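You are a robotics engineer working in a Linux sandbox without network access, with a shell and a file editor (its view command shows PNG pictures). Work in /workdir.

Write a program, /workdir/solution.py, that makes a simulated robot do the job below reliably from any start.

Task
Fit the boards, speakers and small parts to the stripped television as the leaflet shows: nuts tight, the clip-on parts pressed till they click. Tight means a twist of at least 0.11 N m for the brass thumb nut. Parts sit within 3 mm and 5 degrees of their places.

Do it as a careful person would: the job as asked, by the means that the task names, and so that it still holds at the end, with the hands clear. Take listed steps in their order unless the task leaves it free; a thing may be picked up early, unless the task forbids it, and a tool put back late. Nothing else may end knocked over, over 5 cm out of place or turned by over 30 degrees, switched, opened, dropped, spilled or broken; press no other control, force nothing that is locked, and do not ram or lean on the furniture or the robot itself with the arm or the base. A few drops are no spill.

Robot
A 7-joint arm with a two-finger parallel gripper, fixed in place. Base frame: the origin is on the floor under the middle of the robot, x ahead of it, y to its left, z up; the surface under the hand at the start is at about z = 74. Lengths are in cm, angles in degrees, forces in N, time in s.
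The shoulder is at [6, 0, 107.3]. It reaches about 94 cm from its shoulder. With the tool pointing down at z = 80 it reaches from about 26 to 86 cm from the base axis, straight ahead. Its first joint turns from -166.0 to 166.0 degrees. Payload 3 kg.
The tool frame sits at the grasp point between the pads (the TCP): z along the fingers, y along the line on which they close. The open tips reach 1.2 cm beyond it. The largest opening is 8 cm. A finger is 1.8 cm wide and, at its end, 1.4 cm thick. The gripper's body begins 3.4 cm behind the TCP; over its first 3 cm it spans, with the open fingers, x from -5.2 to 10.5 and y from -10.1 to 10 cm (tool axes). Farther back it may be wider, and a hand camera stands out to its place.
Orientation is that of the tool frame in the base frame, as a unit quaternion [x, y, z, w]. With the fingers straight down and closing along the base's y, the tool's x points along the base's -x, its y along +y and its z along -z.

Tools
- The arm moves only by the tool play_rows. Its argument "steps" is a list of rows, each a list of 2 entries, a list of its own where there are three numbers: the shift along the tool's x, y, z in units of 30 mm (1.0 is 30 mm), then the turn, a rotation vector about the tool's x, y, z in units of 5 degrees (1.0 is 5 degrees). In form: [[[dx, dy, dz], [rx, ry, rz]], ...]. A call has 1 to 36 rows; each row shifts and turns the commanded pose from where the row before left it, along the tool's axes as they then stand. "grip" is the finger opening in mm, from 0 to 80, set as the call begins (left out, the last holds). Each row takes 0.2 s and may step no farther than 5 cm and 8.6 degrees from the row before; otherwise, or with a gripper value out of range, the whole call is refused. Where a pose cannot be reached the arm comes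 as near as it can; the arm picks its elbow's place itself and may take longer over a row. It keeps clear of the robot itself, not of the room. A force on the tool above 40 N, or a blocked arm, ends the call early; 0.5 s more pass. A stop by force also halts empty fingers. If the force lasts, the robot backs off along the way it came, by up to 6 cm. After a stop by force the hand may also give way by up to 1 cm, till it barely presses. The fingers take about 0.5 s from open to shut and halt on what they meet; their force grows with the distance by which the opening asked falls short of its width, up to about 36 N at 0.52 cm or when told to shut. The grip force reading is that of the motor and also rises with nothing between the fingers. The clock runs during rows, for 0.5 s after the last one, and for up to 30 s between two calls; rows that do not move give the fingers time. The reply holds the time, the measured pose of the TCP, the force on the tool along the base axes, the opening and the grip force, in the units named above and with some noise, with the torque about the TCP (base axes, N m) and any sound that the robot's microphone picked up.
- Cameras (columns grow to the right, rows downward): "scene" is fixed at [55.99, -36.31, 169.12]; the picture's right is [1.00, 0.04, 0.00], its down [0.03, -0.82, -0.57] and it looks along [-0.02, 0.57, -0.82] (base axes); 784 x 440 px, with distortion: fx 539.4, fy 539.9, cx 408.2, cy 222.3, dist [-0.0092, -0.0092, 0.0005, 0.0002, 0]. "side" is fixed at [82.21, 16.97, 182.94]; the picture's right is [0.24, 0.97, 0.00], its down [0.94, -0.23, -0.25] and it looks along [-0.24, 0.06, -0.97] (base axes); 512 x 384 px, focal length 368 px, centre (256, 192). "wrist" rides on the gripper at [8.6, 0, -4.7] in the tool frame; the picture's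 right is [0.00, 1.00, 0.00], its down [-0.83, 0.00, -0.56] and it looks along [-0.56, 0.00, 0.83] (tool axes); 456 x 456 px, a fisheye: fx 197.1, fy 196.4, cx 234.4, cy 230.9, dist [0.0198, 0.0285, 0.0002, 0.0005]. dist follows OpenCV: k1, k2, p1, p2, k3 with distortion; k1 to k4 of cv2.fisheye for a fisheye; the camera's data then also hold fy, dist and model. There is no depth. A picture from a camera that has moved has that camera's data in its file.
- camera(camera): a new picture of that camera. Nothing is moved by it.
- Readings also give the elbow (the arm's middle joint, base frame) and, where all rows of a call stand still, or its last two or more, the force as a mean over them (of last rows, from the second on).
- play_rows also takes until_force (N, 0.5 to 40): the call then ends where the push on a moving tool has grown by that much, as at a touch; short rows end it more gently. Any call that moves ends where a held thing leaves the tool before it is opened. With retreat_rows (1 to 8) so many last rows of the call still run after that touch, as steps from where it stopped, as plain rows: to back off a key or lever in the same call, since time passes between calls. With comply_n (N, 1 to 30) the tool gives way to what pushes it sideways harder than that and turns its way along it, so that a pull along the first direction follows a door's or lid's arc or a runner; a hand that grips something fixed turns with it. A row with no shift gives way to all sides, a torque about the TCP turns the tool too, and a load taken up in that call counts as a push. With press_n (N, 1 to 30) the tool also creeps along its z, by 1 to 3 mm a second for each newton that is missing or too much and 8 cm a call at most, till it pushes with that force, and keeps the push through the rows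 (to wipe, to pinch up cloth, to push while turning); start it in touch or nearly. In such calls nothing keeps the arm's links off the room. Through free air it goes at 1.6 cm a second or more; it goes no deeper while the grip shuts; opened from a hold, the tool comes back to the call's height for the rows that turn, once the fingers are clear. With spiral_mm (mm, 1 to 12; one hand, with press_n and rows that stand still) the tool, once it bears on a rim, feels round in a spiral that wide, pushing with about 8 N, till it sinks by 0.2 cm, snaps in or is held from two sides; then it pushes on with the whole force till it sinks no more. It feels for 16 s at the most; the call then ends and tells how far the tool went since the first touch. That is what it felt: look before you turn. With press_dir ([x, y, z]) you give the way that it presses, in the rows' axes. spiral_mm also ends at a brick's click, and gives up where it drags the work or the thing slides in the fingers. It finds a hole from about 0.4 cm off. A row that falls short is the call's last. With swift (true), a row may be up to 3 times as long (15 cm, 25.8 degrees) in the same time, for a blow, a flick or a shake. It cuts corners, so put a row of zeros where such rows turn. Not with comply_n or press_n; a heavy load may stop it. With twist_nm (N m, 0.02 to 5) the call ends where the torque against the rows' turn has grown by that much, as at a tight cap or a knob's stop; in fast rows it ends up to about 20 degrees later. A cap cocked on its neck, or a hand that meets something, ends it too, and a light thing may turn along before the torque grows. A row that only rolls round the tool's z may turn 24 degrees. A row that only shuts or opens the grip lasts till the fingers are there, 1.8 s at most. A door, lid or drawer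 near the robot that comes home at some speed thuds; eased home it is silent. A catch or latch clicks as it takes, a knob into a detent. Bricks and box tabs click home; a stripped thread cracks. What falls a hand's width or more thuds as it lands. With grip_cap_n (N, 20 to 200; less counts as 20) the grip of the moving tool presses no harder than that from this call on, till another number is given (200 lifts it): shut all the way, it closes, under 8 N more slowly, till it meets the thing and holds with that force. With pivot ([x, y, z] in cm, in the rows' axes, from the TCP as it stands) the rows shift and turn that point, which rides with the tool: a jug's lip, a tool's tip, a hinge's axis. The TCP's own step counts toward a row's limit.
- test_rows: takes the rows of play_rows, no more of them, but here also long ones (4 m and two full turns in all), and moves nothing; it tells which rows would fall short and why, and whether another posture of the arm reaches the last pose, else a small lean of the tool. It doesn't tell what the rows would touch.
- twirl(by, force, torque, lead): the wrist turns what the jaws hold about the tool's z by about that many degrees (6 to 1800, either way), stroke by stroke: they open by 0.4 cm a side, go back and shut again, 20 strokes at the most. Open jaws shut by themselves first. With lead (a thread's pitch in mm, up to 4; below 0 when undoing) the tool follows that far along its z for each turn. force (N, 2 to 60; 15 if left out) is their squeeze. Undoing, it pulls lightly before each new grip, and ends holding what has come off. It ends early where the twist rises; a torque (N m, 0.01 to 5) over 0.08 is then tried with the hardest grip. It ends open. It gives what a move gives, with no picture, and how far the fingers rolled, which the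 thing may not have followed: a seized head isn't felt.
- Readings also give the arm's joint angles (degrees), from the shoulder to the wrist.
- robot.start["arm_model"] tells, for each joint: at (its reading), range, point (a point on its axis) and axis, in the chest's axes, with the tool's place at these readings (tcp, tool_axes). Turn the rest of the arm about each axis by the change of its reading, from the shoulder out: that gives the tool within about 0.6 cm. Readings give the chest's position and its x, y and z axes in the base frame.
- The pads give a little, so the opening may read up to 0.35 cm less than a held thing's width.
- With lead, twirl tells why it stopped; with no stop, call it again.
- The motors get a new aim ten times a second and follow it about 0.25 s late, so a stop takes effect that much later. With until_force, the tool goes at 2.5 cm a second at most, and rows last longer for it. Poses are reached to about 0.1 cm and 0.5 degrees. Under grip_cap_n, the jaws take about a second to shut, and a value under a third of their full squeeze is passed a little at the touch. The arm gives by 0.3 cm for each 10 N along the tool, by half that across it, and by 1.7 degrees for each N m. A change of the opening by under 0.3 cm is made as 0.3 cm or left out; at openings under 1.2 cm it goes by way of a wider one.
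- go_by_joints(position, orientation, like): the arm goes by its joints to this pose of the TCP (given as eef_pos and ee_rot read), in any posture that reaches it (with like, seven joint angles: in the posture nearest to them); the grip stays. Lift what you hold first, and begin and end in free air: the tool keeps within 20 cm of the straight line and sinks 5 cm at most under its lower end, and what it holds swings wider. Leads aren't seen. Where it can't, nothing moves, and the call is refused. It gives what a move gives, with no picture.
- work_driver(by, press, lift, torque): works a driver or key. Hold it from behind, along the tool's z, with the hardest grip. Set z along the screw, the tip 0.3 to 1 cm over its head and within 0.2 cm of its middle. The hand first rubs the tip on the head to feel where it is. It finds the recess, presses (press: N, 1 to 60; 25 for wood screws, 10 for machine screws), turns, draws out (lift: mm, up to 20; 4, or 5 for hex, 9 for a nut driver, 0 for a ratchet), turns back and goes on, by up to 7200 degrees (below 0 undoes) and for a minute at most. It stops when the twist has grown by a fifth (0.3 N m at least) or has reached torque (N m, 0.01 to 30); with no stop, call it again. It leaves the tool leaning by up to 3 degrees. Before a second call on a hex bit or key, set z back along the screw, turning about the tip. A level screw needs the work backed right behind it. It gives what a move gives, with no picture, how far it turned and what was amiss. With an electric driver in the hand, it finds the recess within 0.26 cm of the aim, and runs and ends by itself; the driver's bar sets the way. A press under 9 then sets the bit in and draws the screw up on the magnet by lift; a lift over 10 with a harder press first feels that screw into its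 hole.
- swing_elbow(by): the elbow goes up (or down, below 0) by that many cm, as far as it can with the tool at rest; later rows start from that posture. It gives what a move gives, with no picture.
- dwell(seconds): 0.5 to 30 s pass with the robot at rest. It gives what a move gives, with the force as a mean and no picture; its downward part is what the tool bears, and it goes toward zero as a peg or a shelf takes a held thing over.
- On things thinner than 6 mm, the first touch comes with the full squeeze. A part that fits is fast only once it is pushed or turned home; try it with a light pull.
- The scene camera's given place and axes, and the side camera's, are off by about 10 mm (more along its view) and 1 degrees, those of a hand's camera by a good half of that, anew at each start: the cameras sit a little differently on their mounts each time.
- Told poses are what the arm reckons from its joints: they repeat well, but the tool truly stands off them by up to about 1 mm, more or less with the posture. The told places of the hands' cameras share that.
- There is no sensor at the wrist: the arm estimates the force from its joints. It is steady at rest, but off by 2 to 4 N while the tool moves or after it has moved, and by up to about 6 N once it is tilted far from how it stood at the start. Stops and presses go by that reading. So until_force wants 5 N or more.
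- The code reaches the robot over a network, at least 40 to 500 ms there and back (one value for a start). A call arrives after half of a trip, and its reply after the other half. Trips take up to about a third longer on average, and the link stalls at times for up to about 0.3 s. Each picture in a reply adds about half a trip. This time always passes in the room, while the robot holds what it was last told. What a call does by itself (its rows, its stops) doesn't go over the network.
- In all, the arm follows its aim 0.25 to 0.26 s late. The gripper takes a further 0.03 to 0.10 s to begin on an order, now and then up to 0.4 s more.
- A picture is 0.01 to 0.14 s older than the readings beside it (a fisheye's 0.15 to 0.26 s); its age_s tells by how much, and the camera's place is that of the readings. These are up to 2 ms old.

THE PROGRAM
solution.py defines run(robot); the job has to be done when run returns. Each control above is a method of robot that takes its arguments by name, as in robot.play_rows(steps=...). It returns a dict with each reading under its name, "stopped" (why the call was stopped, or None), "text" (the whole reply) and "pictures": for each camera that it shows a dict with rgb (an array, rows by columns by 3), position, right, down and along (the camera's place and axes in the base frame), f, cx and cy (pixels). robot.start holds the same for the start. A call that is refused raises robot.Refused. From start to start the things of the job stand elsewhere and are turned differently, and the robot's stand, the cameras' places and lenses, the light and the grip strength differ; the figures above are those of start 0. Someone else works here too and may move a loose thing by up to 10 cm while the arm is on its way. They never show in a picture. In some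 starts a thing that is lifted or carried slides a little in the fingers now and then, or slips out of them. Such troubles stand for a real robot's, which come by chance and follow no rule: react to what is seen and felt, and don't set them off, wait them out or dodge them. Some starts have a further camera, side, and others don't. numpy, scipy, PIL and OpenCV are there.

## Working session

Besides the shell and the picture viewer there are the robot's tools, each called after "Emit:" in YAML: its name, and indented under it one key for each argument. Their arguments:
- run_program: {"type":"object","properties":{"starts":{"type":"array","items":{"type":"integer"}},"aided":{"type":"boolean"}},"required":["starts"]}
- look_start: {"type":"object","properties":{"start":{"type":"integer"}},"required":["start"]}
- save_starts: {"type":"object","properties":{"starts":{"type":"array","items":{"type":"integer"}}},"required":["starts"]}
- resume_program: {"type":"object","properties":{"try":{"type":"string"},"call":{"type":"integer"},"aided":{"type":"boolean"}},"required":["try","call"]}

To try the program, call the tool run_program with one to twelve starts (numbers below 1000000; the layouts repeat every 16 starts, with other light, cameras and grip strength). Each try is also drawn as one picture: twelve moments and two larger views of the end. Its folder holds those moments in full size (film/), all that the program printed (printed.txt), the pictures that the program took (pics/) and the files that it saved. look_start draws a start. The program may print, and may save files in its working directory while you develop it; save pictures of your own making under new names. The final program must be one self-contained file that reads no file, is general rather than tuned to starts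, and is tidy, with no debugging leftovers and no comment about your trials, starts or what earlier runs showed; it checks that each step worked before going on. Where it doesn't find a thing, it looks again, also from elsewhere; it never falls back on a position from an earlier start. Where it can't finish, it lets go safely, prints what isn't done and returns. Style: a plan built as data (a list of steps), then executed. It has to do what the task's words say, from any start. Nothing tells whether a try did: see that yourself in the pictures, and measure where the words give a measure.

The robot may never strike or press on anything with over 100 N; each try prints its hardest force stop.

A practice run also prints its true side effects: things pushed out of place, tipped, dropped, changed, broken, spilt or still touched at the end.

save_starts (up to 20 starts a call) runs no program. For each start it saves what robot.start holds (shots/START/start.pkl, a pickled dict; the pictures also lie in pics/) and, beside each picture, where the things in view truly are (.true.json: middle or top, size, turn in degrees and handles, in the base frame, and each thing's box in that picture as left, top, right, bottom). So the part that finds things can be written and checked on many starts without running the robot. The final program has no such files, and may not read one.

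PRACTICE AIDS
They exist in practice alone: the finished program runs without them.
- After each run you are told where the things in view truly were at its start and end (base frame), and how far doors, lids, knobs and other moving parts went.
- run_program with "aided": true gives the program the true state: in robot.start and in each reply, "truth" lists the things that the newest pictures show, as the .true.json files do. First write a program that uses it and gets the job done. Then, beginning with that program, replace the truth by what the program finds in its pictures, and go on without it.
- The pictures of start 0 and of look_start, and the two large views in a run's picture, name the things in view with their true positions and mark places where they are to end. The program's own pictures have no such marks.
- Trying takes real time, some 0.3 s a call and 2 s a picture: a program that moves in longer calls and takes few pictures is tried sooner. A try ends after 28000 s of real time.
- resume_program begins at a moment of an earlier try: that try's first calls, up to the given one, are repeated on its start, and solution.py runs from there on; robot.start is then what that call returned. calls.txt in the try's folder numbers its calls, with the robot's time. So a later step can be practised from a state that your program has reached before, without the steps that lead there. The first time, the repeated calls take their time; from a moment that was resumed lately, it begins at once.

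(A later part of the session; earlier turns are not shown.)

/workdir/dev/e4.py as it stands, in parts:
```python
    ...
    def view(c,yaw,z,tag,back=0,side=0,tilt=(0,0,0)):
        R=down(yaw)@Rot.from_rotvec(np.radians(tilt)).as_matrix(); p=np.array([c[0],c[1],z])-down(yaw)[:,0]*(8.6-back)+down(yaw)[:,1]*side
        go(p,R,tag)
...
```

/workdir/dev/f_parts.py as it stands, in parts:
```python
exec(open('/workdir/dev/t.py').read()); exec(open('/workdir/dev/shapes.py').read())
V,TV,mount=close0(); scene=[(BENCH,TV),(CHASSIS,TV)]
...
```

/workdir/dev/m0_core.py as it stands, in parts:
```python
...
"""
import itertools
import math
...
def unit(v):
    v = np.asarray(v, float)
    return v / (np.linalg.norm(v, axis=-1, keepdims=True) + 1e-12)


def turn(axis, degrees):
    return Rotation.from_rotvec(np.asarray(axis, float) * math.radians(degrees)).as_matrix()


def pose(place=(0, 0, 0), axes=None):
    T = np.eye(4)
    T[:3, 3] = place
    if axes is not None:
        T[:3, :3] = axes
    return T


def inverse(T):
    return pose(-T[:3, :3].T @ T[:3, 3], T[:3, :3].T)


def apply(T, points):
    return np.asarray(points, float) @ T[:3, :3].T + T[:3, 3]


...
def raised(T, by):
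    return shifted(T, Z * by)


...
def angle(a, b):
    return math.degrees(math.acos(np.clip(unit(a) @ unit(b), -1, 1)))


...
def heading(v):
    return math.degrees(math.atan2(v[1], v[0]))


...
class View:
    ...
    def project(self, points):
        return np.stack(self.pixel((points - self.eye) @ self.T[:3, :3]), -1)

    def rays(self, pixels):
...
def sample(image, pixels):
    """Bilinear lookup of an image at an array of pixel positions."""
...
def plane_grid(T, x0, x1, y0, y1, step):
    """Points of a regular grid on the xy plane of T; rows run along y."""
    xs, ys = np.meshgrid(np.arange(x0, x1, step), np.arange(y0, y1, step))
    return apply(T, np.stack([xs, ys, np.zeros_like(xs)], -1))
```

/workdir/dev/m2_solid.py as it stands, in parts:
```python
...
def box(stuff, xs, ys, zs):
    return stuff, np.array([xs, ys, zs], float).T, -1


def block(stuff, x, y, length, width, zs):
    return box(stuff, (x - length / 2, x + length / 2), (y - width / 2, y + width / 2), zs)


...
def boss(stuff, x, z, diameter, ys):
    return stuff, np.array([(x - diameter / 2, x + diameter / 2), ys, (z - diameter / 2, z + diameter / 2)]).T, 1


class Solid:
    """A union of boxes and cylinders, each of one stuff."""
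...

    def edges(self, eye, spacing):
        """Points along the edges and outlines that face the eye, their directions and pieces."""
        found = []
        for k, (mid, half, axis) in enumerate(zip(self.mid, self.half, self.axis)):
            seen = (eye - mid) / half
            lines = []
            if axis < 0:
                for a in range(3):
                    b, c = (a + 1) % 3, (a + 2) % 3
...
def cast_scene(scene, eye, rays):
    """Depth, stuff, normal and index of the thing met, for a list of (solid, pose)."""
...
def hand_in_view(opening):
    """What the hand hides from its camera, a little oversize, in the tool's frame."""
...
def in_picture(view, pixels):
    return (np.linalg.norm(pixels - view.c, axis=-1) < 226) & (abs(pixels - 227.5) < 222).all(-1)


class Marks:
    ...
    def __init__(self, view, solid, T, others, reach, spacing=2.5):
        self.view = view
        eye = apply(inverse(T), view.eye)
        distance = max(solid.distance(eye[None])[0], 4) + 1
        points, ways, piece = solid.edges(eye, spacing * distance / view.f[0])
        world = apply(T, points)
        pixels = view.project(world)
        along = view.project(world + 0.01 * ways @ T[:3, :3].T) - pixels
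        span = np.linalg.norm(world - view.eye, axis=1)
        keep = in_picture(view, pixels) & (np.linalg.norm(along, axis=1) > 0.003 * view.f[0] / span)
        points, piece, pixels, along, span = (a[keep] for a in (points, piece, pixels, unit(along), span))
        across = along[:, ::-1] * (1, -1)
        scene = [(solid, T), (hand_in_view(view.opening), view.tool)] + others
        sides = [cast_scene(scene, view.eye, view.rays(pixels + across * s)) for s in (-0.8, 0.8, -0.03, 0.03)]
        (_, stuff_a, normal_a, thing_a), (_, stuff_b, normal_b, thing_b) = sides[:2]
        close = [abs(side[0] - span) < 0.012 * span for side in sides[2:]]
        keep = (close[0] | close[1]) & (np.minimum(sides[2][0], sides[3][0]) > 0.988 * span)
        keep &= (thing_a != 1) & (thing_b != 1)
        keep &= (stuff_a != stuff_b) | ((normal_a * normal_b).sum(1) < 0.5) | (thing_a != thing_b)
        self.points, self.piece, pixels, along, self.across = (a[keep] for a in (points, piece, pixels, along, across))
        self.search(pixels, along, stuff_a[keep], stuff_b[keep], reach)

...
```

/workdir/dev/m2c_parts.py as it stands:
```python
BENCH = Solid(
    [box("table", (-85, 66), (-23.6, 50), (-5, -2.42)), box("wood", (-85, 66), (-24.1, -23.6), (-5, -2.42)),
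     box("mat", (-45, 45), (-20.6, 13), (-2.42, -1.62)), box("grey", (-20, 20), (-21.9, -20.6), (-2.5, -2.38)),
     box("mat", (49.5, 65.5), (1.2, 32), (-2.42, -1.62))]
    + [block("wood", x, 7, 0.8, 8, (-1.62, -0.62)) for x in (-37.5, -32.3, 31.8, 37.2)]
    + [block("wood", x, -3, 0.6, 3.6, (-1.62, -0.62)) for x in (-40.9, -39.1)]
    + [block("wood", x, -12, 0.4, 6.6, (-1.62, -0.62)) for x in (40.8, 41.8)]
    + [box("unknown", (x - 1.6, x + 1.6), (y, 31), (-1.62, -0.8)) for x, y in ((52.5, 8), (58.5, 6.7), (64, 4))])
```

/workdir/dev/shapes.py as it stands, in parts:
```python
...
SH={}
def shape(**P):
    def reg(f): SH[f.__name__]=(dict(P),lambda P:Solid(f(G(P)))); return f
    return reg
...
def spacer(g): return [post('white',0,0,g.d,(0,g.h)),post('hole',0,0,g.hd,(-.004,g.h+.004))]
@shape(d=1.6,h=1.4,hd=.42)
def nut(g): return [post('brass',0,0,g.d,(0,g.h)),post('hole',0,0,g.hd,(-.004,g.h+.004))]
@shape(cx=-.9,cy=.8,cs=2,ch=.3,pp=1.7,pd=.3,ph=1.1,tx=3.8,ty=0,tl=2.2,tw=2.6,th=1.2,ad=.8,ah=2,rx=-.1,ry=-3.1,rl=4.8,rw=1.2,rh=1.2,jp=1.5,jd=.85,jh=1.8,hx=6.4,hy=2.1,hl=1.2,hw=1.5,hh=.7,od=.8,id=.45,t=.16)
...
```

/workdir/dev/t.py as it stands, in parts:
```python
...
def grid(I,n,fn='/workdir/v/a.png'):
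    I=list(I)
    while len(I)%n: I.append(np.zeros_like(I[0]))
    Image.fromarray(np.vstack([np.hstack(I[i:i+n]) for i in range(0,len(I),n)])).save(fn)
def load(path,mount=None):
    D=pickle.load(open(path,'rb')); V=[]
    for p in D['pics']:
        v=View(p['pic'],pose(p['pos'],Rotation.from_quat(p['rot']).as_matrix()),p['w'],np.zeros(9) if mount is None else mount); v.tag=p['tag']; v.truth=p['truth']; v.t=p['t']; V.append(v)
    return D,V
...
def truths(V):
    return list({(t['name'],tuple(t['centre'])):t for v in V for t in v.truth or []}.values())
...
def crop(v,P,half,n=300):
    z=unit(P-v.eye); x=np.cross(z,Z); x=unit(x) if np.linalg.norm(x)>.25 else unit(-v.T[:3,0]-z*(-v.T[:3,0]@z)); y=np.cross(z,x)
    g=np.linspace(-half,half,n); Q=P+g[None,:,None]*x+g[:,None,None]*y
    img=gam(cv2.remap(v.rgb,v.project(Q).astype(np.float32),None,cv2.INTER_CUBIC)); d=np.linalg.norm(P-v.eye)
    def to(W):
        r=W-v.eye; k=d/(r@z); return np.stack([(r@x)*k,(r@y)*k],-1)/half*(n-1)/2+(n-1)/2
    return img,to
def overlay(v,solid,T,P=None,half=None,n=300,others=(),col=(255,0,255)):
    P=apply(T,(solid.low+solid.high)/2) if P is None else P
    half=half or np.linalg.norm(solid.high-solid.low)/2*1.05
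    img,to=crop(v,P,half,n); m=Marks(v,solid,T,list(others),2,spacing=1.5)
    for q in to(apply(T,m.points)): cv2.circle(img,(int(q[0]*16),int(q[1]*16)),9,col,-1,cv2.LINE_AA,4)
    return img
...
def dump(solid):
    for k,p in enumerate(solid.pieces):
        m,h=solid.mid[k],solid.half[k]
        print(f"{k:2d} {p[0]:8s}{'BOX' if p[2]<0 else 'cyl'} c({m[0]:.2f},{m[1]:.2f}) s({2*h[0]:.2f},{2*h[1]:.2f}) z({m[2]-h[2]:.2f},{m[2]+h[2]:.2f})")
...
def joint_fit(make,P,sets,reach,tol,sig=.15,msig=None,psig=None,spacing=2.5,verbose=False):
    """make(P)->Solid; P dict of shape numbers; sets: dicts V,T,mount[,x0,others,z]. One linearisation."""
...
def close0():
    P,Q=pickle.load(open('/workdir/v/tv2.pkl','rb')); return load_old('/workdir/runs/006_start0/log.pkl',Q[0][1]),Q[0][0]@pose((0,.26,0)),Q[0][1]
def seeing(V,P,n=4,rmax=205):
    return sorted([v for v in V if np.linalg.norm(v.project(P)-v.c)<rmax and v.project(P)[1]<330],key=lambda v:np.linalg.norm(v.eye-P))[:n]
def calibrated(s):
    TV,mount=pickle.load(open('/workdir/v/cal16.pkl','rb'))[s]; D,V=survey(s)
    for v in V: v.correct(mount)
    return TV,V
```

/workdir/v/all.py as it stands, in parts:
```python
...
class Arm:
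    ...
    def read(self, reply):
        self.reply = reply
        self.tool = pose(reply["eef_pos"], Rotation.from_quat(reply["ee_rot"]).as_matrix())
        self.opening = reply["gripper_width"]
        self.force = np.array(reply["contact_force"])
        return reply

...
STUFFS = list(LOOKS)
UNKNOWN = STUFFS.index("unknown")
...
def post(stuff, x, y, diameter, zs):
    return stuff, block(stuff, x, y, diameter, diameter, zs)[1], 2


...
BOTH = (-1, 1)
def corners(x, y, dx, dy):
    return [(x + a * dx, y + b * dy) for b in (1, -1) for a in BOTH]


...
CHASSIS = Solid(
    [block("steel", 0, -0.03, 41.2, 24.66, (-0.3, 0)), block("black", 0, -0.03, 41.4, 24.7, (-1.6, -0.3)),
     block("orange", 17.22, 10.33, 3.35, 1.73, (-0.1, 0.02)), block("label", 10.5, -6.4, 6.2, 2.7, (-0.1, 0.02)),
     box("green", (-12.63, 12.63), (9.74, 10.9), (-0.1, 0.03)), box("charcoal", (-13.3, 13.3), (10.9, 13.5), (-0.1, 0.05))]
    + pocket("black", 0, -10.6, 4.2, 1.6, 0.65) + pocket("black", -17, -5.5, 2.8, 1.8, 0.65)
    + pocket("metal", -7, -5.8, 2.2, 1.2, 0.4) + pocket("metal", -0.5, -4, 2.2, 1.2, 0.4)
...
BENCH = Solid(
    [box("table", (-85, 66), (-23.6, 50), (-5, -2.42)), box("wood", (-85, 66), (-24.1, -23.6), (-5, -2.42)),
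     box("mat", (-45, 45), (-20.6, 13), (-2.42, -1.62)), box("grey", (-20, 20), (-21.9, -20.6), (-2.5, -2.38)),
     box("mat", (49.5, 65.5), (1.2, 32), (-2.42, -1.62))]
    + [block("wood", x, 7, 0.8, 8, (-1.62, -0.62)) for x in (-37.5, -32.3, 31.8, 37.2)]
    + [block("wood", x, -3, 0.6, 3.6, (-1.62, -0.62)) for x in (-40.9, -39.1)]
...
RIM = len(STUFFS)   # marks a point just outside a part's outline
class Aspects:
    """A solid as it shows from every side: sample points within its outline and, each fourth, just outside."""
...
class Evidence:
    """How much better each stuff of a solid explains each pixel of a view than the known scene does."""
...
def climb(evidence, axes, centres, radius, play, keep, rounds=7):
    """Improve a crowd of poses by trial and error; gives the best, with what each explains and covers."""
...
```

View /workdir/v/a.png

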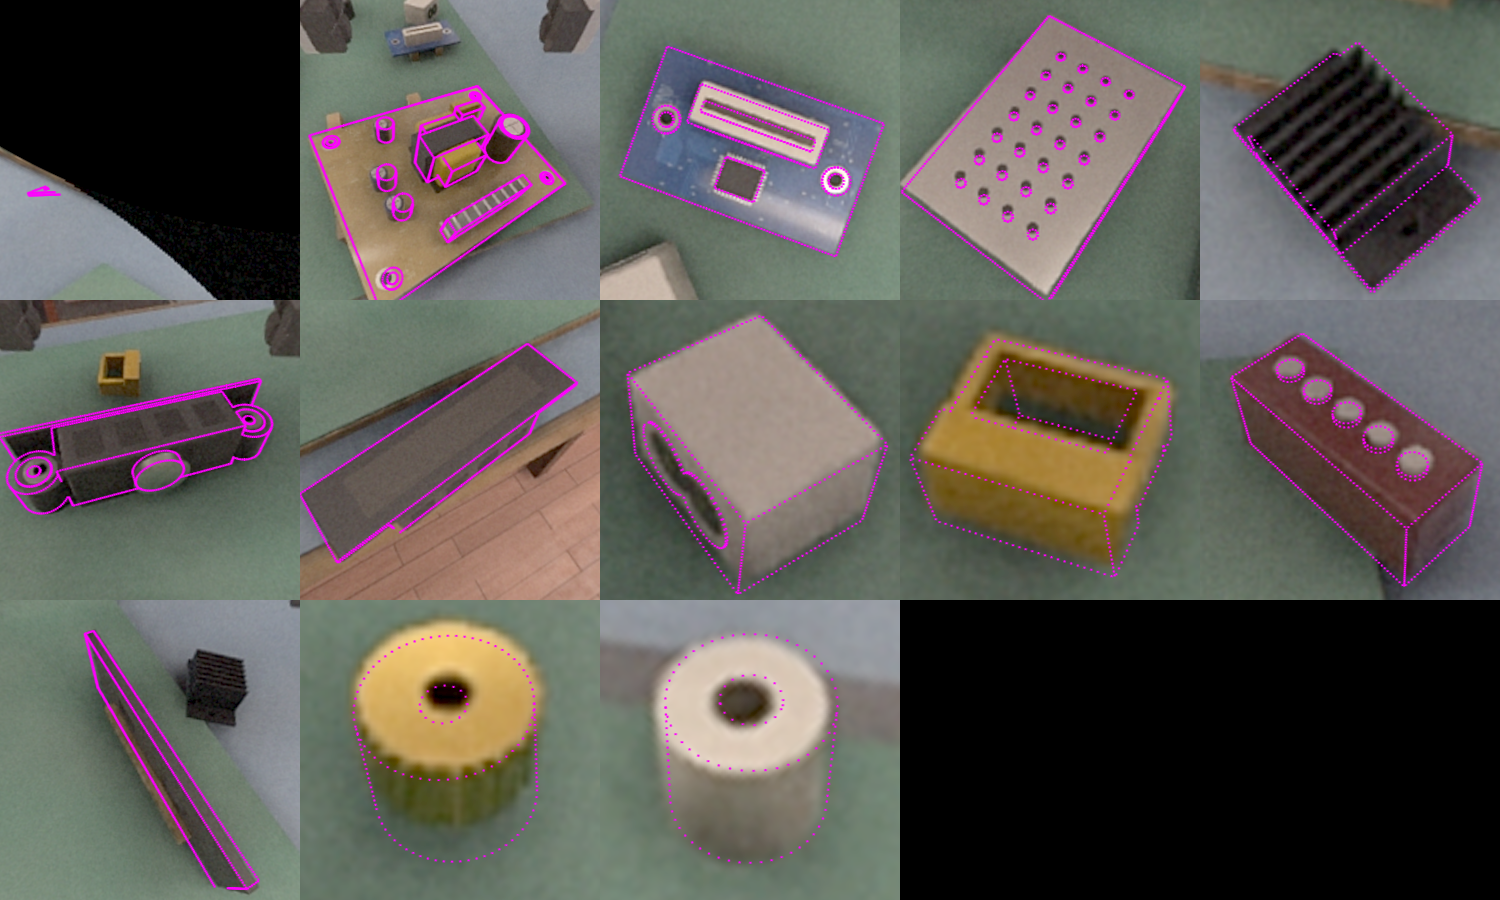

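```bash
cd /workdir; cat > /tmp/b.py <<'E'
exec(open('/workdir/dev/t.py').read())
I=[]
for s in range(16):
    TV,V=calibrated(s)
    for t in truths(V):
        if ('nut' in t['name'] or 'spacer' in t['name']) and t['tilt']>5:
            print(s,t['name'],t['centre'],t['tilt'],t['yaw'])
            P=np.array(t['centre'])+[0,.2,0]
            if 'nut' in t['name']: I+=[crop(v,P,1.6,200)[0] for v in seeing(V,P,4)]
V,TV,mount=close0()
for P in ((46.8,22.4,75.5),(51.6,18.7,75.5)):
    P=np.array(P); vs=sorted(seeing(V,P,20,222),key=lambda v:unit(v.eye-P)[2])
    I+=[crop(v,P,1.6,200)[0] for v in vs[:4]]
grid(I,8,'v/b.png')
E
python /tmp/b.py
```

```text
4 nylon spacer [34.4, 33.6, 74.6] 90 -39.0
4 nylon spacer [28.7, 40.5, 74.6] 90 -46.0
4 brass thumb nut [46.9, 22.0, 74.7] 90 -98.0
5 nylon spacer [23.2, 37.2, 74.6] 90 134.0
7 nylon spacer [29.9, 23.3, 74.6] 90 142.0
8 nylon spacer [34.4, 13.6, 74.6] 90 -43.0
8 brass thumb nut [26.7, 19.4, 74.7] 90 -18.0
8 brass thumb nut [30.2, 14.9, 74.7] 180 -2.0
10 brass thumb nut [24.8, 19.5, 74.7] 180 -119.0
13 brass thumb nut [48.1, 5.9, 74.7] 90 -13.0
14 nylon spacer [34.5, 33.6, 74.6] 90 129.0
14 brass thumb nut [26.7, 39.4, 74.7] 90 22.0
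```

View /workdir/v/b.png

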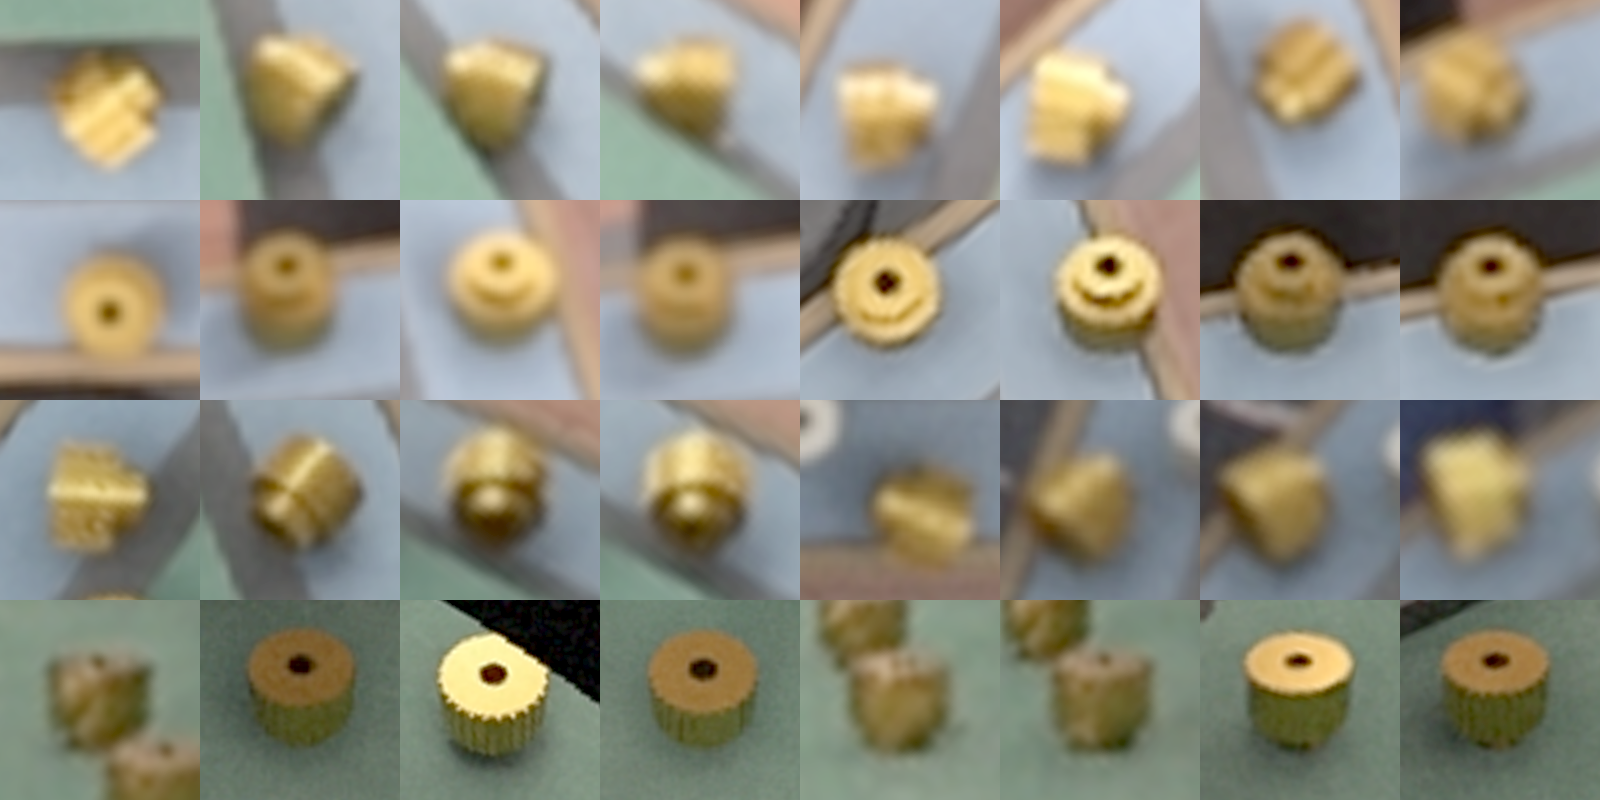

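```bash
cd /workdir; python - <<'E'
s=open('/workdir/dev/shapes.py').read()
s=s.replace("""@shape(d=1.6,h=1.4,hd=.42)
def nut(g): return [post('brass',0,0,g.d,(0,g.h)),""","""@shape(d=1.6,h=1.4,hd=.42,c=.4,cd=1)
def nut(g): return [post('brass',0,0,g.d,(g.c,g.h)),post('brass',0,0,g.cd,(0,g.c)),""")
open('/workdir/dev/shapes.py','w').write(s)
E
cat > dev/f_parts2.py <<'E'
exec(open('/workdir/dev/t.py').read()); exec(open('/workdir/dev/shapes.py').read())
V,TV,mount=close0(); scene=[(BENCH,TV),(CHASSIS,TV)]
poses=pickle.load(open('v/poses0.pkl','rb')); poses[0]=('main',pose((85.7,17.4,75.8),turn(Z,-87)))
fitted={};I=[];out=[]
for name in SH:
    P,make=SH[name]; sets=[]
    for n,T in poses:
        if n==name: sets.append(dict(V=seeing(V,apply(T,make(P).centre),7),T=T,mount=mount,others=scene[1:]))
    if name=='nut':
        for s,p,R in ((10,(24.8,19.7,75.4),turn(X,180)),):
            tv,W=calibrated(s); vs=seeing(W,np.array(p),5); S=make(P); asp=Aspects(S); ev=[Evidence(v,[(BENCH,tv),(CHASSIS,tv)],S,asp) for v in vs]
            a,c,m,cov=climb(ev,np.tile(R,(10,1,1)),np.tile(np.array(p)-Z*.7,(10,1)),1,.3,6); sets.append(dict(V=vs,T=pose(c[0]-a[0]@S.centre,a[0]),mount=pickle.load(open('v/cal16.pkl','rb'))[s][1]))
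    ps=[.3,.3,.3,.05,.05,.05]
    for r,tol in ((6,2),(4,1.3),(2.5,.8)): joint_fit(lambda _:make(P),{},sets,r,tol,msig=[1e-6]*9,psig=ps,spacing=2)
    print(name,end=' ')
    for k,(r,tol) in enumerate(((4,1.5),(3,1),(2,.7),(2,.6))): P=joint_fit(make,P,sets,r,tol,sig=.12,msig=[1e-6]*9,psig=ps,spacing=2,verbose=k==3)
    fitted[name]=P; S=make(P)
    for q in sets:
        print('   ',apply(q['T'],S.centre),round(heading(q['T'][:3,0]),1),round(angle(q['T'][:3,2],Z),1)); out.append((name,q['T']))
    I+=[overlay(v,S,sets[0]['T'],n=260) for v in sets[0]['V'][1:3]]
pickle.dump((fitted,out),open('v/parts0.pkl','wb')); grid(I,6)
E
python dev/f_parts2.py
```

```text
spacer med 0.331 d=1.19 h=1.19? hd=0.41
    [41.668 22.954 75.494] 19.1 0.7
nut med 0.411 d=1.61 h=1.43? hd=0.42 c=0.49? cd=0.76?
    [46.87  22.392 75.567] -119.7 1.7
    [24.704 19.378 74.697] -6.4 148.9
main med 0.311 cx=-0.78 cy=0.79 cs=1.91 ch=0.12 pp=1.67 pd=0.23 ph=0.72 tx=3.80 ty=-0.00 tl=2.20 tw=2.56 th=0.95 ad=0.88 ah=1.75 rx=0.00 ry=-2.99 rl=4.58 rw=1.24 rh=0.95 jp=1.49 jd=0.77 jh=1.70 hx=6.40 hy=1.99 hl=1.17 hw=1.47 hh=0.53 od=0.40 id=0.40 t=0.01
    [85.689 17.362 76.86 ] -86.5 0.1
supply med 0.393 t=-0.01 cl=3.19 cw=1.40 ch=2.33 yl=2.06 yw=2.65 y0=0.42 yh=2.07 bx=-3.27 by=0.79 bd=1.66 bh=2.25 kx=-2.75 ky=-2.20 kl=1.71 kw=0.72 kh=1.22 fx=-0.02 fy=3.37 fl=4.23 fw=0.70 fh=1.31 ax=3.42 a1=1.36 a2=-0.23 a3x=2.22 a3=-2.81 ad=0.69 ah=1.19 od=0.40 id=0.40 cx=0.01 cy=-0.00
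    [37.43  67.36  77.132] -32.4 9.4
timing med 0.482 t=0.05 cy=0.59 cl=2.96 cw=0.90 ch=0.93 sl=2.54 sw=0.21 ky=-0.79 kl=1.00 kw=0.79 kh=0.09 od=0.63? id=0.36?
    [27.694 60.412 76.49 ] -45.2 0.2
shield med 0.375 l=6.90 w=4.76 h=2.16 px=0.79 py=0.80 d=0.24
    [37.554 51.172 75.78 ] -147.8 0.0
sink med 0.34 l=4.21 w=2.58 t=0.04 fl=2.37 h=1.52
    [84.293 -5.373 75.348] 10.7 12.0
speaker med 0.471 fl=9.33 f0=-1.05 f1=-0.97 fh=2.40 bl=5.90 b1=0.98 b0=-0.05 bh=2.41 md=2.00 mz=1.18 m1=1.30 gd=1.55 gh=1.40 rd=1.12 id=0.46
    [29.028 48.266 75.993] -45.1 2.1
    [59.623 -0.586 75.385] 143.8 91.1
inlet med 0.33 l=2.73 w=1.73 h=2.15 p=0.43 d=0.88
    [23.347 58.027 75.755] 178.8 89.5
saddle med 0.341 l=2.17 w=1.14 b=0.68 ll=2.18 lw=0.76 t=0.19 h=1.87
    [25.191 44.582 75.453] -151.6 90.1
key med 0.49 l=4.09 w=1.47 h=1.85 p=0.70 d=0.43 bh=1.97
    [14.65  54.007 75.847] -96.9 0.9
plate med 0.262 l=10.88 w=0.39 h=3.33
    [79.027 -3.562 76.551] 45.2 0.3
```

View /workdir/v/a.png

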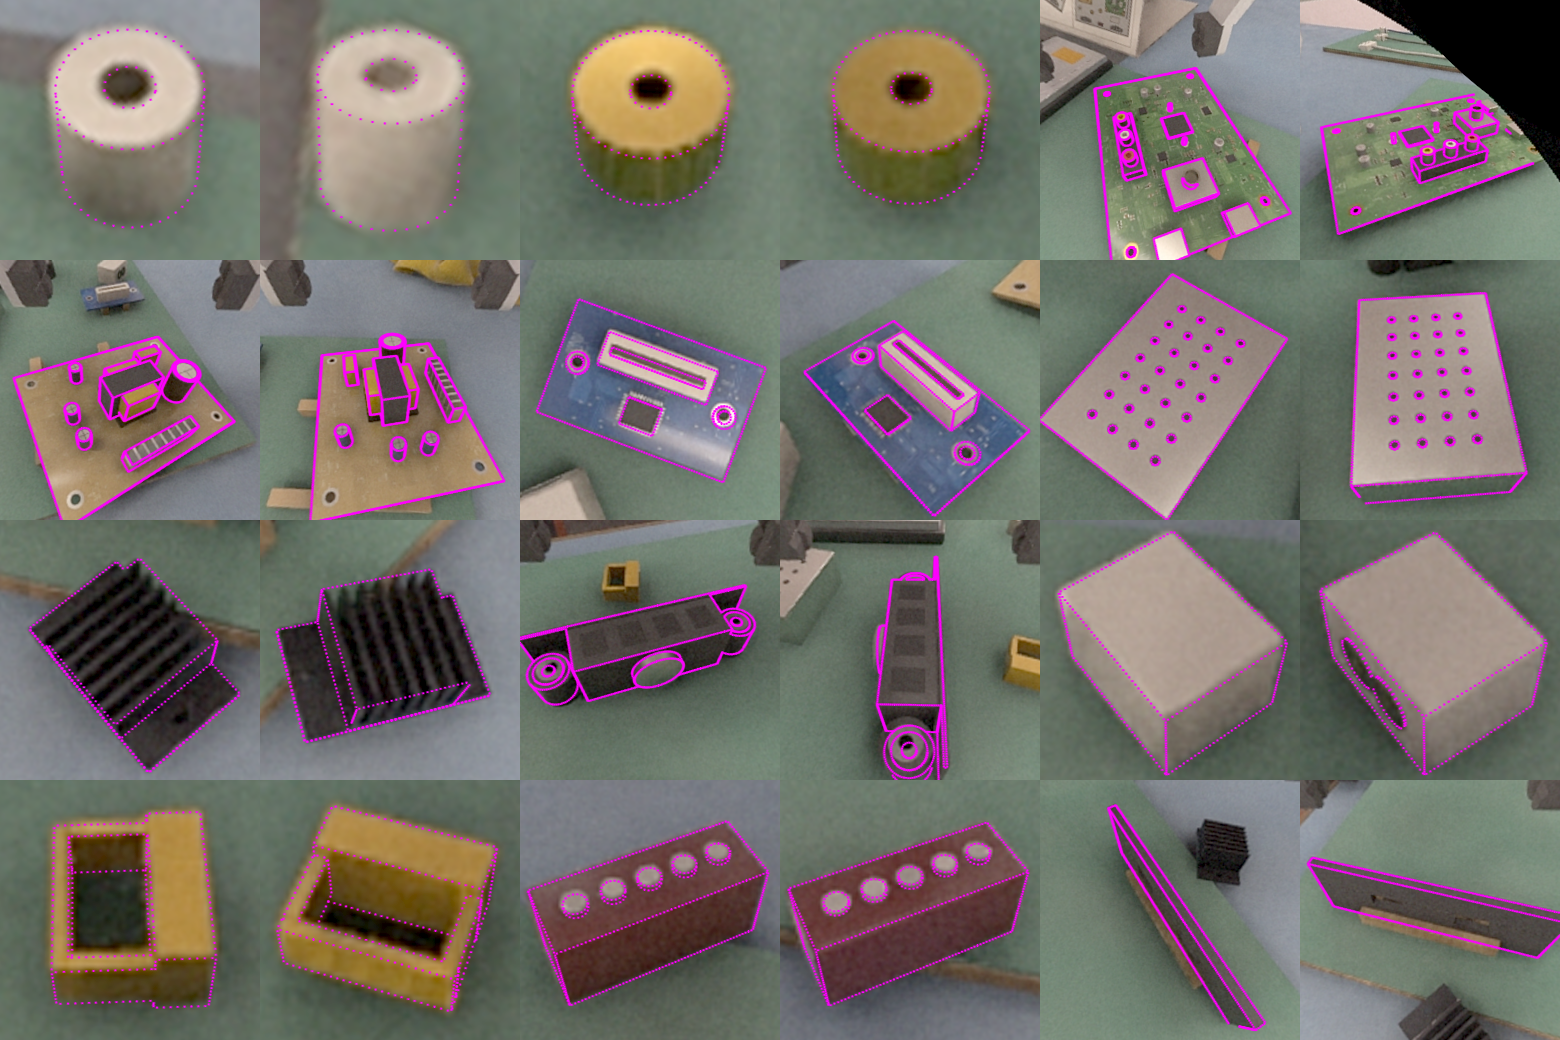

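```bash
cd /workdir; cat > dev/m3c_parts.py <<'E'
# ---------------------------------------------------------------- the parts

UPRIGHT, FLIPPED, ON_END = np.eye(3), turn(X, 180), turn(Y, 90)
ON_FRONT, ON_BACK = turn(X, 90), turn(X, -90)


class Kind:
    """A sort of part, in a frame under its middle that stands as the chassis's does once it is fitted.

    `rests` are the ways it can lie; it looks the same after each 1/`folds` of a turn (0: any turn).
    """

    def __init__(self, name, pieces, rests, folds):
        self.name, self.solid, self.rests, self.folds = name, Solid(pieces), rests, folds

    @functools.cached_property
    def aspects(self):
        return Aspects(self.solid)

    @functools.cached_property
    def skin(self):
        """Points all over its surface."""
        inner = self.aspects.stuff[:, :3] < RIM
        return self.aspects.points[:, :3][inner] + self.solid.centre


def dot(stuff, x, y, diameter, z):
    return post(stuff, x, y, diameter, (z - 0.02, z + 0.004))


def holes(places, z, diameter=0.4):
    return [dot("hole", x, y, diameter, z) for x, y in places]


SPACER = Kind("nylon spacer", [post("white", 0, 0, 1.2, (0, 1.2)), post("hole", 0, 0, 0.42, (-0.004, 1.204))],
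              [UPRIGHT, ON_FRONT], 0)
NUT = Kind("thumb nut", [post("brass", 0, 0, 1.6, (0.45, 1.4)), post("brass", 0, 0, 0.95, (0, 0.45)),
                         post("hole", 0, 0, 0.42, (-0.004, 1.404))], [UPRIGHT, ON_FRONT, FLIPPED], 0)
MAIN_BOARD = Kind(
    "main board",
    [block("green", 0, 0, 14, 10, (0, 0.16)), block("charcoal", -0.8, 0.8, 1.92, 1.92, (0.16, 0.28)),
     block("metal", 3.8, 0, 2.2, 2.56, (0.16, 1.1)), post("unknown", 3.8, 0, 0.88, (1.1, 1.9)),
     block("charcoal", 0, -3, 4.58, 1.24, (0.16, 1.1))]
    + [post("unknown", x, -3, 0.77, (1.1, 1.85)) for x in (-1.5, 0, 1.5)]
    + [block("metal", 6.4, 2 * s, 1.17, 1.47, (0.16, 0.68)) for s in BOTH]
    + [post("white", -0.8 + 1.7 * s, 0.8, 0.25, (0.16, 0.9)) for s in BOTH]
    + holes(corners(0, 0, 6, 4), 0.16), [UPRIGHT], 1)
SUPPLY_BOARD = Kind(
    "supply board",
    [block("tan", 0, 0, 11.2, 8.8, (0, 0.16)), block("charcoal", 0, 0, 3.2, 1.4, (0.16, 2.5)),
     block("yellow", 0, 0, 2.06, 2.65, (0.55, 2.23)), post("charcoal", -3.27, 0.8, 1.66, (0.16, 2.42)),
     dot("metal", -3.27, 0.8, 1.4, 2.42), block("yellow", -2.76, -2.2, 1.7, 0.72, (0.16, 1.38)),
     block("unknown", 0, 3.37, 4.23, 0.7, (0.16, 1.5))]
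    + [post("unknown", x, y, 0.7, (0.16, 1.36)) for x, y in ((3.4, 1.37), (3.4, -0.22), (2.2, -2.8))]
    + holes(corners(0, 0, 4.8, 3.6), 0.16), [UPRIGHT], 1)
TIMING_BOARD = Kind(
    "timing board",
    [block("blue", 0, 0, 5.6, 3.4, (0, 0.16)), block("white", 0, 0.6, 2.96, 0.9, (0.16, 1.06)),
     block("grey", 0, 0.6, 2.55, 0.22, (1.04, 1.064)), block("charcoal", 0, -0.8, 1, 0.8, (0.16, 0.24))]
    + holes([(-2.2, 0), (2.2, 0)], 0.16, 0.36), [UPRIGHT], 1)
SHIELD = Kind("tin shield", [block("metal", 0, 0, 6.94, 4.76, (0, 2))]
              + holes(itertools.product(np.linspace(-2.4, 2.4, 7), np.linspace(-1.2, 1.2, 4)), 2, 0.24), [UPRIGHT], 2)
HEAT_SINK = Kind("heat sink", [block("black", 0, 0, 4.2, 2.58, (0, 0.2)), block("black", 0, 0, 2.38, 2.58, (0.2, 1.6))],
                 [UPRIGHT, ON_FRONT, FLIPPED], 2)
SPEAKER = Kind(
    "speaker",
    [box("charcoal", (-4.68, 4.68), (-1.08, -0.95), (0, 2.4)), box("charcoal", (-2.95, 2.95), (-0.95, 0.98), (0, 2.4)),
     boss("metal", 0, 1.2, 2, (0.98, 1.32))]
    + [post("charcoal", x, 0, 1.55, (0, 1.4)) for x in (-4, 4)] + [dot("grey", x, 0, 1.12, 1.4) for x in (-4, 4)]
    + holes([(-4, 0), (4, 0)], 1.404, 0.45), [UPRIGHT, ON_FRONT, ON_BACK, FLIPPED], 1)
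INLET = Kind("mains inlet", [block("white", 0, 0, 2.74, 1.74, (0.02, 2.18))] + holes([(-0.45, 0), (0.45, 0)], 2.18, 0.95),
             [UPRIGHT, ON_FRONT, ON_END, FLIPPED], 2)
SADDLE = Kind("cable saddle", [block("yellow", 0, 0, 2.18, 1.16, (0, 0.7)), block("yellow", 0, 0, 2.18, 0.8, (1.7, 1.9))]
              + [block("yellow", 0.99 * s, 0, 0.2, 0.8, (0.7, 1.7)) for s in BOTH],
              [UPRIGHT, ON_FRONT, ON_END, FLIPPED], 2)
KEY_BLOCK = Kind("key block", [block("red", 0, 0, 4.12, 1.52, (0, 1.8))]
                 + [post("white", 0.7 * k, 0, 0.43, (1.8, 1.9)) for k in range(-2, 3)],
                 [UPRIGHT, ON_FRONT, ON_END, FLIPPED], 2)
SOCKET_PLATE = Kind("socket plate", [block("charcoal", 0, 0, 0.4, 10.92, (0, 3.4))], [UPRIGHT, ON_END], 2)
E
sed -i 's/^import itertools/import functools\nimport itertools/' dev/m0_core.py
python - <<'E'
s=open('/workdir/dev/m2_solid.py').read()
s=s.replace('''    def edges(self, eye''','''    def top(self, points):
        """Height of the solid's upper side over each point's x and y; -inf beside it."""
        over = (abs(points[..., None, :2] - self.mid[:, :2]) <= self.half[:, :2]).all(-1)
        return np.where(over, self.mid[:, 2] + self.half[:, 2], -np.inf).max(-1)

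    def edges(self, eye''',1)
old=s[s.index("        sides = [cast_scene("):s.index("        self.points, self.piece, pixels, along")]
new='''        offsets = np.array([-2.6, -0.8, -0.03, 0.03, 0.8, 2.6])[:, None, None]
        met = cast_scene(scene, view.eye, view.rays(pixels + across * offsets).reshape(-1, 3))
        depth, stuff, normal, thing = (a.reshape(6, len(pixels), *a.shape[1:]) for a in met)
        stuff = np.where(stuff < 0, UNKNOWN, stuff)
        keep = (abs(depth[2:4] - span) < 0.012 * span).any(0) & (depth[2:4].min(0) > 0.988 * span) & (thing != 1).all(0)
        crease = ((normal[1] * normal[4]).sum(1) < 0.5) & (stuff == stuff[0]).all(0) & (thing == 0).all(0)
        keep &= (stuff[1] != stuff[4]) | (thing[1] != thing[4]) | crease
'''
s=s.replace(old,new).replace("stuff_a[keep], stuff_b[keep]","stuff[1, keep], stuff[4, keep]")
open('/workdir/dev/m2_solid.py','w').write(s)
E
cat > dev/m4_world.py <<'E'
# ---------------------------------------------------------------- what is where

class Part:
    """One part: its kind, its pose as last seen, and whether it has been fitted."""

    def __init__(self, kind, T=None):
        self.kind, self.T, self.fitted = kind, T, False

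    @property
    def centre(self):
        return apply(self.T, self.kind.solid.centre)


class Sighting:
    """A pose that would explain some pictures: how many pixels it explains, and what share of its own."""

    def __init__(self, kind, axes, centre, merit, covered):
        self.T = pose(centre - axes @ kind.solid.centre, axes)
        self.centre, self.merit, self.share = centre, merit, merit / max(covered, 30)


class World:
    def __init__(self, frame):
        self.frame = frame
        self.fixed = [(BENCH, frame), (CHASSIS, frame)]
        self.parts = []

    def scene(self, *without):
        return self.fixed + [(p.kind.solid, p.T) for p in self.parts if p.T is not None and p not in without]

    def floor(self, points):
        """Height of whatever would bear a part at each point."""
        bearers = self.fixed[:2] + [(p.kind.solid, p.T) for p in self.parts if p.fitted and p.kind.solid.radius > 4]
        heights = [solid.top(apply(inverse(T), points)) + T[2, 3] for solid, T in bearers]
        return np.maximum(np.max(heights, 0), self.frame[2, 3] + TABLE_TOP)

    def lay(self, kind, spot):
        """Every way in which a kind could lie at a spot, as axes and centres."""
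        yaws = np.arange(0, 360, 20)
        axes = np.array([self.frame[:3, :3] @ turn(Z, yaw) @ rest for rest in kind.rests
                         for yaw in (yaws if kind.folds or abs(rest[2, 2]) < 0.5 else [0] * 4)])
        points = spot + (kind.skin[::3] - kind.solid.centre) @ axes.transpose(0, 2, 1)
        rise = np.quantile(self.floor(points) - points[..., 2], 0.98, axis=1)
        return axes, spot + rise[:, None] * Z

    def likely_spots(self, kind, evidence, count, near=None, reach=0):
        """Places on the bench where the views show the kind's main colour."""
        step = 0.4
        grid = plane_grid(self.frame, -60, 64, -26, 24, step)
        grid[..., 2] = self.floor(grid) + kind.solid.centre[2]
        total, weight = np.zeros((2, *grid.shape[:2]), np.float32)
        for e in evidence:
            pixels, away = e.view.project(grid), np.linalg.norm(grid - e.view.eye, axis=-1)
            seen = (away < sample(e.depth, pixels) + 0.8) * (20 / away) ** 2
            total += seen * sample(e.gain[kind.aspects.main], pixels)
            weight += seen
        score = cv2.GaussianBlur(total / (weight + 0.15), (0, 0), 0.35 * kind.solid.radius / step)
        if near is not None:
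            score[np.linalg.norm((grid - near)[..., :2], axis=-1) > reach] = -2
        score[weight < 0.05], spots = -2, []
        while len(spots) < count and score.max() > -0.85:
            spots.append(grid[np.unravel_index(score.argmax(), score.shape)])
            score[np.linalg.norm((grid - spots[-1])[..., :2], axis=-1) < 0.5 + 0.7 * kind.solid.radius] = -2
        return spots

    def sightings(self, kind, evidence, spot, play=None):
        """The poses near a spot that best explain the views, best first."""
        solid = kind.solid
        useful = [e for e in evidence if np.linalg.norm(e.view.project(spot) - e.view.c) < 226]
        useful = sorted(useful, key=lambda e: np.linalg.norm(e.view.eye - spot))[:4] or evidence
        found = climb(useful, *self.lay(kind, spot), solid.radius, play or 0.3 * solid.radius, 10)
        return [Sighting(kind, *row) for row in zip(*found)]

    def search(self, kind, views, count, without=(), near=None, reach=0):
        """The best sightings of a kind, at different places."""
        scene = self.scene(*without)
        evidence = [Evidence(view, scene, kind.solid, kind.aspects) for view in views]
        spots = self.likely_spots(kind, evidence, count + 6, near, reach)
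        found = []
        for seen in sorted((self.sightings(kind, evidence, spot)[0] for spot in spots), key=lambda s: -s.share):
            if all(np.linalg.norm(seen.centre - other.centre) > 0.8 * kind.solid.radius for other in found):
                found.append(seen)
        return found
E
sed -i 's/^BENCH = Solid(/TABLE_TOP, MAT_TOP = -2.42, -1.62\nBENCH = Solid(/' dev/m2c_parts.py
cat >> dev/t.py <<'E'
KN={'nylon spacer':SPACER,'brass thumb nut':NUT,'green main board':MAIN_BOARD,'blue timing board':TIMING_BOARD,'black heat sink':HEAT_SINK,'brown supply board':SUPPLY_BOARD,'tin shield':SHIELD,'small speaker':SPEAKER,'white mains inlet':INLET}
def kind_of(name): return KN.get(name) or (SADDLE if 'saddle' in name else KEY_BLOCK if 'key' in name else SOCKET_PLATE if 'plate' in name else None)
def colour_stats(items,fn=None):
    "items: (view,scene)"
    C={}
    for v,scene in items:
        e=Evidence(v,scene,SPACER.solid,SPACER.aspects); px=np.stack(np.meshgrid(np.arange(0,456,2),np.arange(0,456,2)),-1)
        d,s,n,th=cast_scene([(hand_in_view(v.opening),v.tool)]+scene,v.eye,v.rays(px.reshape(-1,2)+0.)); s=s.reshape(228,228); th=th.reshape(228,228); up=n[:,2].reshape(228,228)>.6
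        ok=(cv2.erode(s.astype(np.float32),np.ones((3,3)))==cv2.dilate(s.astype(np.float32),np.ones((3,3))))&in_picture(v,px)&(d.reshape(228,228)<32)&(th>0)
        for k in np.unique(s[ok]):
            for t in np.unique(th[ok&(s==k)]):
                nm=next((q.name for q in ALLK if q.solid is scene[t-1][0]),'static')
                for u in (0,1):
                    c=e.colours[::2,::2][ok&(s==k)&(up==u)&(th==t)]
                    if len(c): C.setdefault((STUFFS[k],nm,u),[]).append(c[np.random.permutation(len(c))[:300]])
    for k in sorted(C):
        c=np.concatenate(C[k])
        if len(c)<40: continue
        m=np.median(c,0); o=c-m; b=o.mean(1); h=np.sqrt(((o-b[:,None])**2).sum(1))
        print(f'{k[0]:9s}{k[1]:14s}{"up" if k[2] else "side":5s}',len(c),(np.exp(m)-10).round(0),'b 5/95 %.2f %.2f  h50 %.3f h90 %.3f'%(*np.percentile(b,[5,95]),*np.percentile(h,[50,90])))
ALLK=[MAIN_BOARD,SUPPLY_BOARD,TIMING_BOARD,SHIELD,SOCKET_PLATE,SPEAKER,HEAT_SINK,KEY_BLOCK,INLET,SADDLE,NUT,SPACER]
COUNT={SPEAKER:2,SADDLE:2,NUT:4,SPACER:4}
E
cat > /tmp/a.py <<'E'
exec(open('/workdir/dev/t.py').read())
V,TV,mount=close0(); W=World(TV); f,poses=pickle.load(open('v/parts0.pkl','rb'))
K=dict(spacer=SPACER,nut=NUT,main=MAIN_BOARD,supply=SUPPLY_BOARD,timing=TIMING_BOARD,shield=SHIELD,sink=HEAT_SINK,speaker=SPEAKER,inlet=INLET,saddle=SADDLE,key=KEY_BLOCK,plate=SOCKET_PLATE)
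del poses[2]
for n,T in poses: W.parts.append(Part(K[n],T@pose(axes=turn(Z,90)) if n=='plate' else raised(T,-.13) if n in('main','supply','timing') else T))
colour_stats([(v,W.scene()) for v in V[::1]])
E
python /tmp/a.py
```

```text
black    heat sink     side  660 [5. 8. 9.] b 5/95 -0.24 0.48  h50 0.067 h90 0.123
black    heat sink     up    1880 [ 9. 11. 12.] b 5/95 -0.54 0.53  h50 0.056 h90 0.110
black    static        side  6932 [30. 36. 33.] b 5/95 -0.56 0.66  h50 0.048 h90 0.128
black    static        up    732 [41. 46. 44.] b 5/95 -0.37 0.30  h50 0.035 h90 0.088
blue     timing board  up    3834 [ 51.  80. 116.] b 5/95 -0.42 0.35  h50 0.090 h90 0.237
brass    thumb nut     side  290 [44. 59. 17.] b 5/95 -0.16 0.92  h50 0.109 h90 0.231
brass    thumb nut     up    864 [146. 129.  49.] b 5/95 -0.50 0.68  h50 0.041 h90 0.132
charcoal main board    side  524 [19. 25. 20.] b 5/95 -0.25 0.27  h50 0.058 h90 0.121
charcoal main board    up    644 [36. 41. 41.] b 5/95 -0.26 0.16  h50 0.028 h90 0.074
charcoal socket plate  side  2916 [25. 31. 30.] b 5/95 -0.28 0.54  h50 0.059 h90 0.117
charcoal socket plate  up    1294 [40. 45. 45.] b 5/95 -0.18 0.24  h50 0.026 h90 0.051
charcoal speaker       side  5460 [24. 30. 27.] b 5/95 -0.69 0.53  h50 0.056 h90 0.099
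charcoal speaker       up    5711 [46. 52. 48.] b 5/95 -0.30 0.34  h50 0.030 h90 0.057
charcoal static        up    5895 [35. 41. 44.] b 5/95 -0.25 0.77  h50 0.063 h90 0.152
charcoal supply board  side  1588 [29. 29. 19.] b 5/95 -0.45 0.40  h50 0.166 h90 0.295
charcoal supply board  up    1297 [37. 41. 44.] b 5/95 -0.18 0.24  h50 0.030 h90 0.097
charcoal timing board  up    304 [44. 50. 49.] b 5/95 -0.21 0.13  h50 0.030 h90 0.055
green    main board    up    3875 [ 71. 106.  77.] b 5/95 -0.38 0.23  h50 0.073 h90 0.159
green    static        up    2609 [37. 68. 55.] b 5/95 -0.25 0.39  h50 0.093 h90 0.143
grey     speaker       up    249 [ 87. 101.  93.] b 5/95 -1.32 0.23  h50 0.021 h90 0.039
grey     static        up    3403 [66. 78. 74.] b 5/95 -0.38 0.22  h50 0.020 h90 0.072
label    static        up    4864 [161. 185. 190.] b 5/95 -0.45 0.24  h50 0.055 h90 0.096
mat      static        side  2419 [69. 72. 55.] b 5/95 -0.57 0.33  h50 0.095 h90 0.232
mat      static        up    19954 [ 67. 110.  94.] b 5/95 -0.36 0.17  h50 0.039 h90 0.092
metal    main board    side  528 [58. 78. 61.] b 5/95 -0.33 0.62  h50 0.066 h90 0.115
metal    main board    up    894 [128. 142. 130.] b 5/95 -0.29 0.52  h50 0.032 h90 0.056
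metal    speaker       side  499 [52. 80. 64.] b 5/95 -0.39 0.32  h50 0.059 h90 0.144
metal    speaker       up    130 [107. 124. 111.] b 5/95 -0.67 0.58  h50 0.025 h90 0.055
metal    static        side  1230 [ 94. 109. 114.] b 5/95 -0.41 0.51  h50 0.093 h90 0.152
metal    static        up    1353 [ 93. 110. 126.] b 5/95 -0.30 0.47  h50 0.068 h90 0.175
metal    supply board  up    184 [129. 138. 139.] b 5/95 -0.17 0.18  h50 0.018 h90 0.039
metal    tin shield    side  4875 [50. 77. 64.] b 5/95 -0.16 0.28  h50 0.055 h90 0.109
metal    tin shield    up    4055 [147. 162. 149.] b 5/95 -0.26 0.57  h50 0.042 h90 0.086
orange   static        up    532 [126. 102.  33.] b 5/95 -0.15 0.30  h50 0.127 h90 0.297
red      key block     side  2414 [38. 24. 22.] b 5/95 -0.26 0.41  h50 0.096 h90 0.215
red      key block     up    1194 [60. 40. 40.] b 5/95 -0.27 0.36  h50 0.077 h90 0.140
steel    static        side  499 [149. 177. 167.] b 5/95 -0.43 0.30  h50 0.018 h90 0.038
steel    static        up    14221 [145. 168. 165.] b 5/95 -0.33 0.45  h50 0.039 h90 0.133
table    static        up    17452 [ 95. 131. 150.] b 5/95 -0.36 0.21  h50 0.040 h90 0.182
tan      supply board  up    4251 [129. 126.  80.] b 5/95 -0.48 0.26  h50 0.058 h90 0.153
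unknown  main board    side  207 [51. 63. 47.] b 5/95 -0.77 0.43  h50 0.098 h90 0.228
unknown  main board    up    222 [109.  83.  62.] b 5/95 -0.79 0.60  h50 0.342 h90 0.550
unknown  static        side  263 [100. 124. 113.] b 5/95 -0.29 0.52  h50 0.066 h90 0.184
unknown  static        up    575 [118. 144. 133.] b 5/95 -0.67 0.45  h50 0.071 h90 0.205
unknown  supply board  side  936 [59. 65. 66.] b 5/95 -0.59 0.52  h50 0.138 h90 0.318
unknown  supply board  up    733 [ 86.  96. 103.] b 5/95 -0.47 0.37  h50 0.051 h90 0.160
white    key block     up    43 [112. 123. 121.] b 5/95 -0.30 0.36  h50 0.031 h90 0.048
white    mains inlet   side  2290 [ 98. 113. 101.] b 5/95 -0.35 0.41  h50 0.038 h90 0.062
white    mains inlet   up    3365 [170. 187. 177.] b 5/95 -0.20 0.16  h50 0.028 h90 0.055
white    nylon spacer  side  269 [104. 119.  97.] b 5/95 -0.49 0.37  h50 0.024 h90 0.054
white    nylon spacer  up    158 [191. 218. 188.] b 5/95 -0.18 0.04  h50 0.018 h90 0.033
white    static        side  619 [108. 123. 115.] b 5/95 -0.27 0.39  h50 0.073 h90 0.129
white    static        up    427 [145. 170. 160.] b 5/95 -0.29 0.25  h50 0.063 h90 0.126
white    timing board  side  609 [115. 126. 115.] b 5/95 -0.48 0.37  h50 0.031 h90 0.060
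white    timing board  up    633 [189. 211. 192.] b 5/95 -0.22 0.07  h50 0.026 h90 0.047
wood     static        side  2805 [76. 75. 50.] b 5/95 -0.64 0.45  h50 0.064 h90 0.287
wood     static        up    4492 [102. 133. 134.] b 5/95 -0.83 0.18  h50 0.128 h90 0.486
yellow   cable saddle  side  946 [69. 62. 14.] b 5/95 -0.52 0.62  h50 0.130 h90 0.340
yellow   cable saddle  up    527 [145. 127.  42.] b 5/95 -0.31 0.39  h50 0.096 h90 0.298
yellow   supply board  side  1554 [133. 121.  20.] b 5/95 -0.44 0.27  h50 0.224 h90 0.393
yellow   supply board  up    819 [148. 137.  45.] b 5/95 -0.19 0.23  h50 0.072 h90 0.255
```

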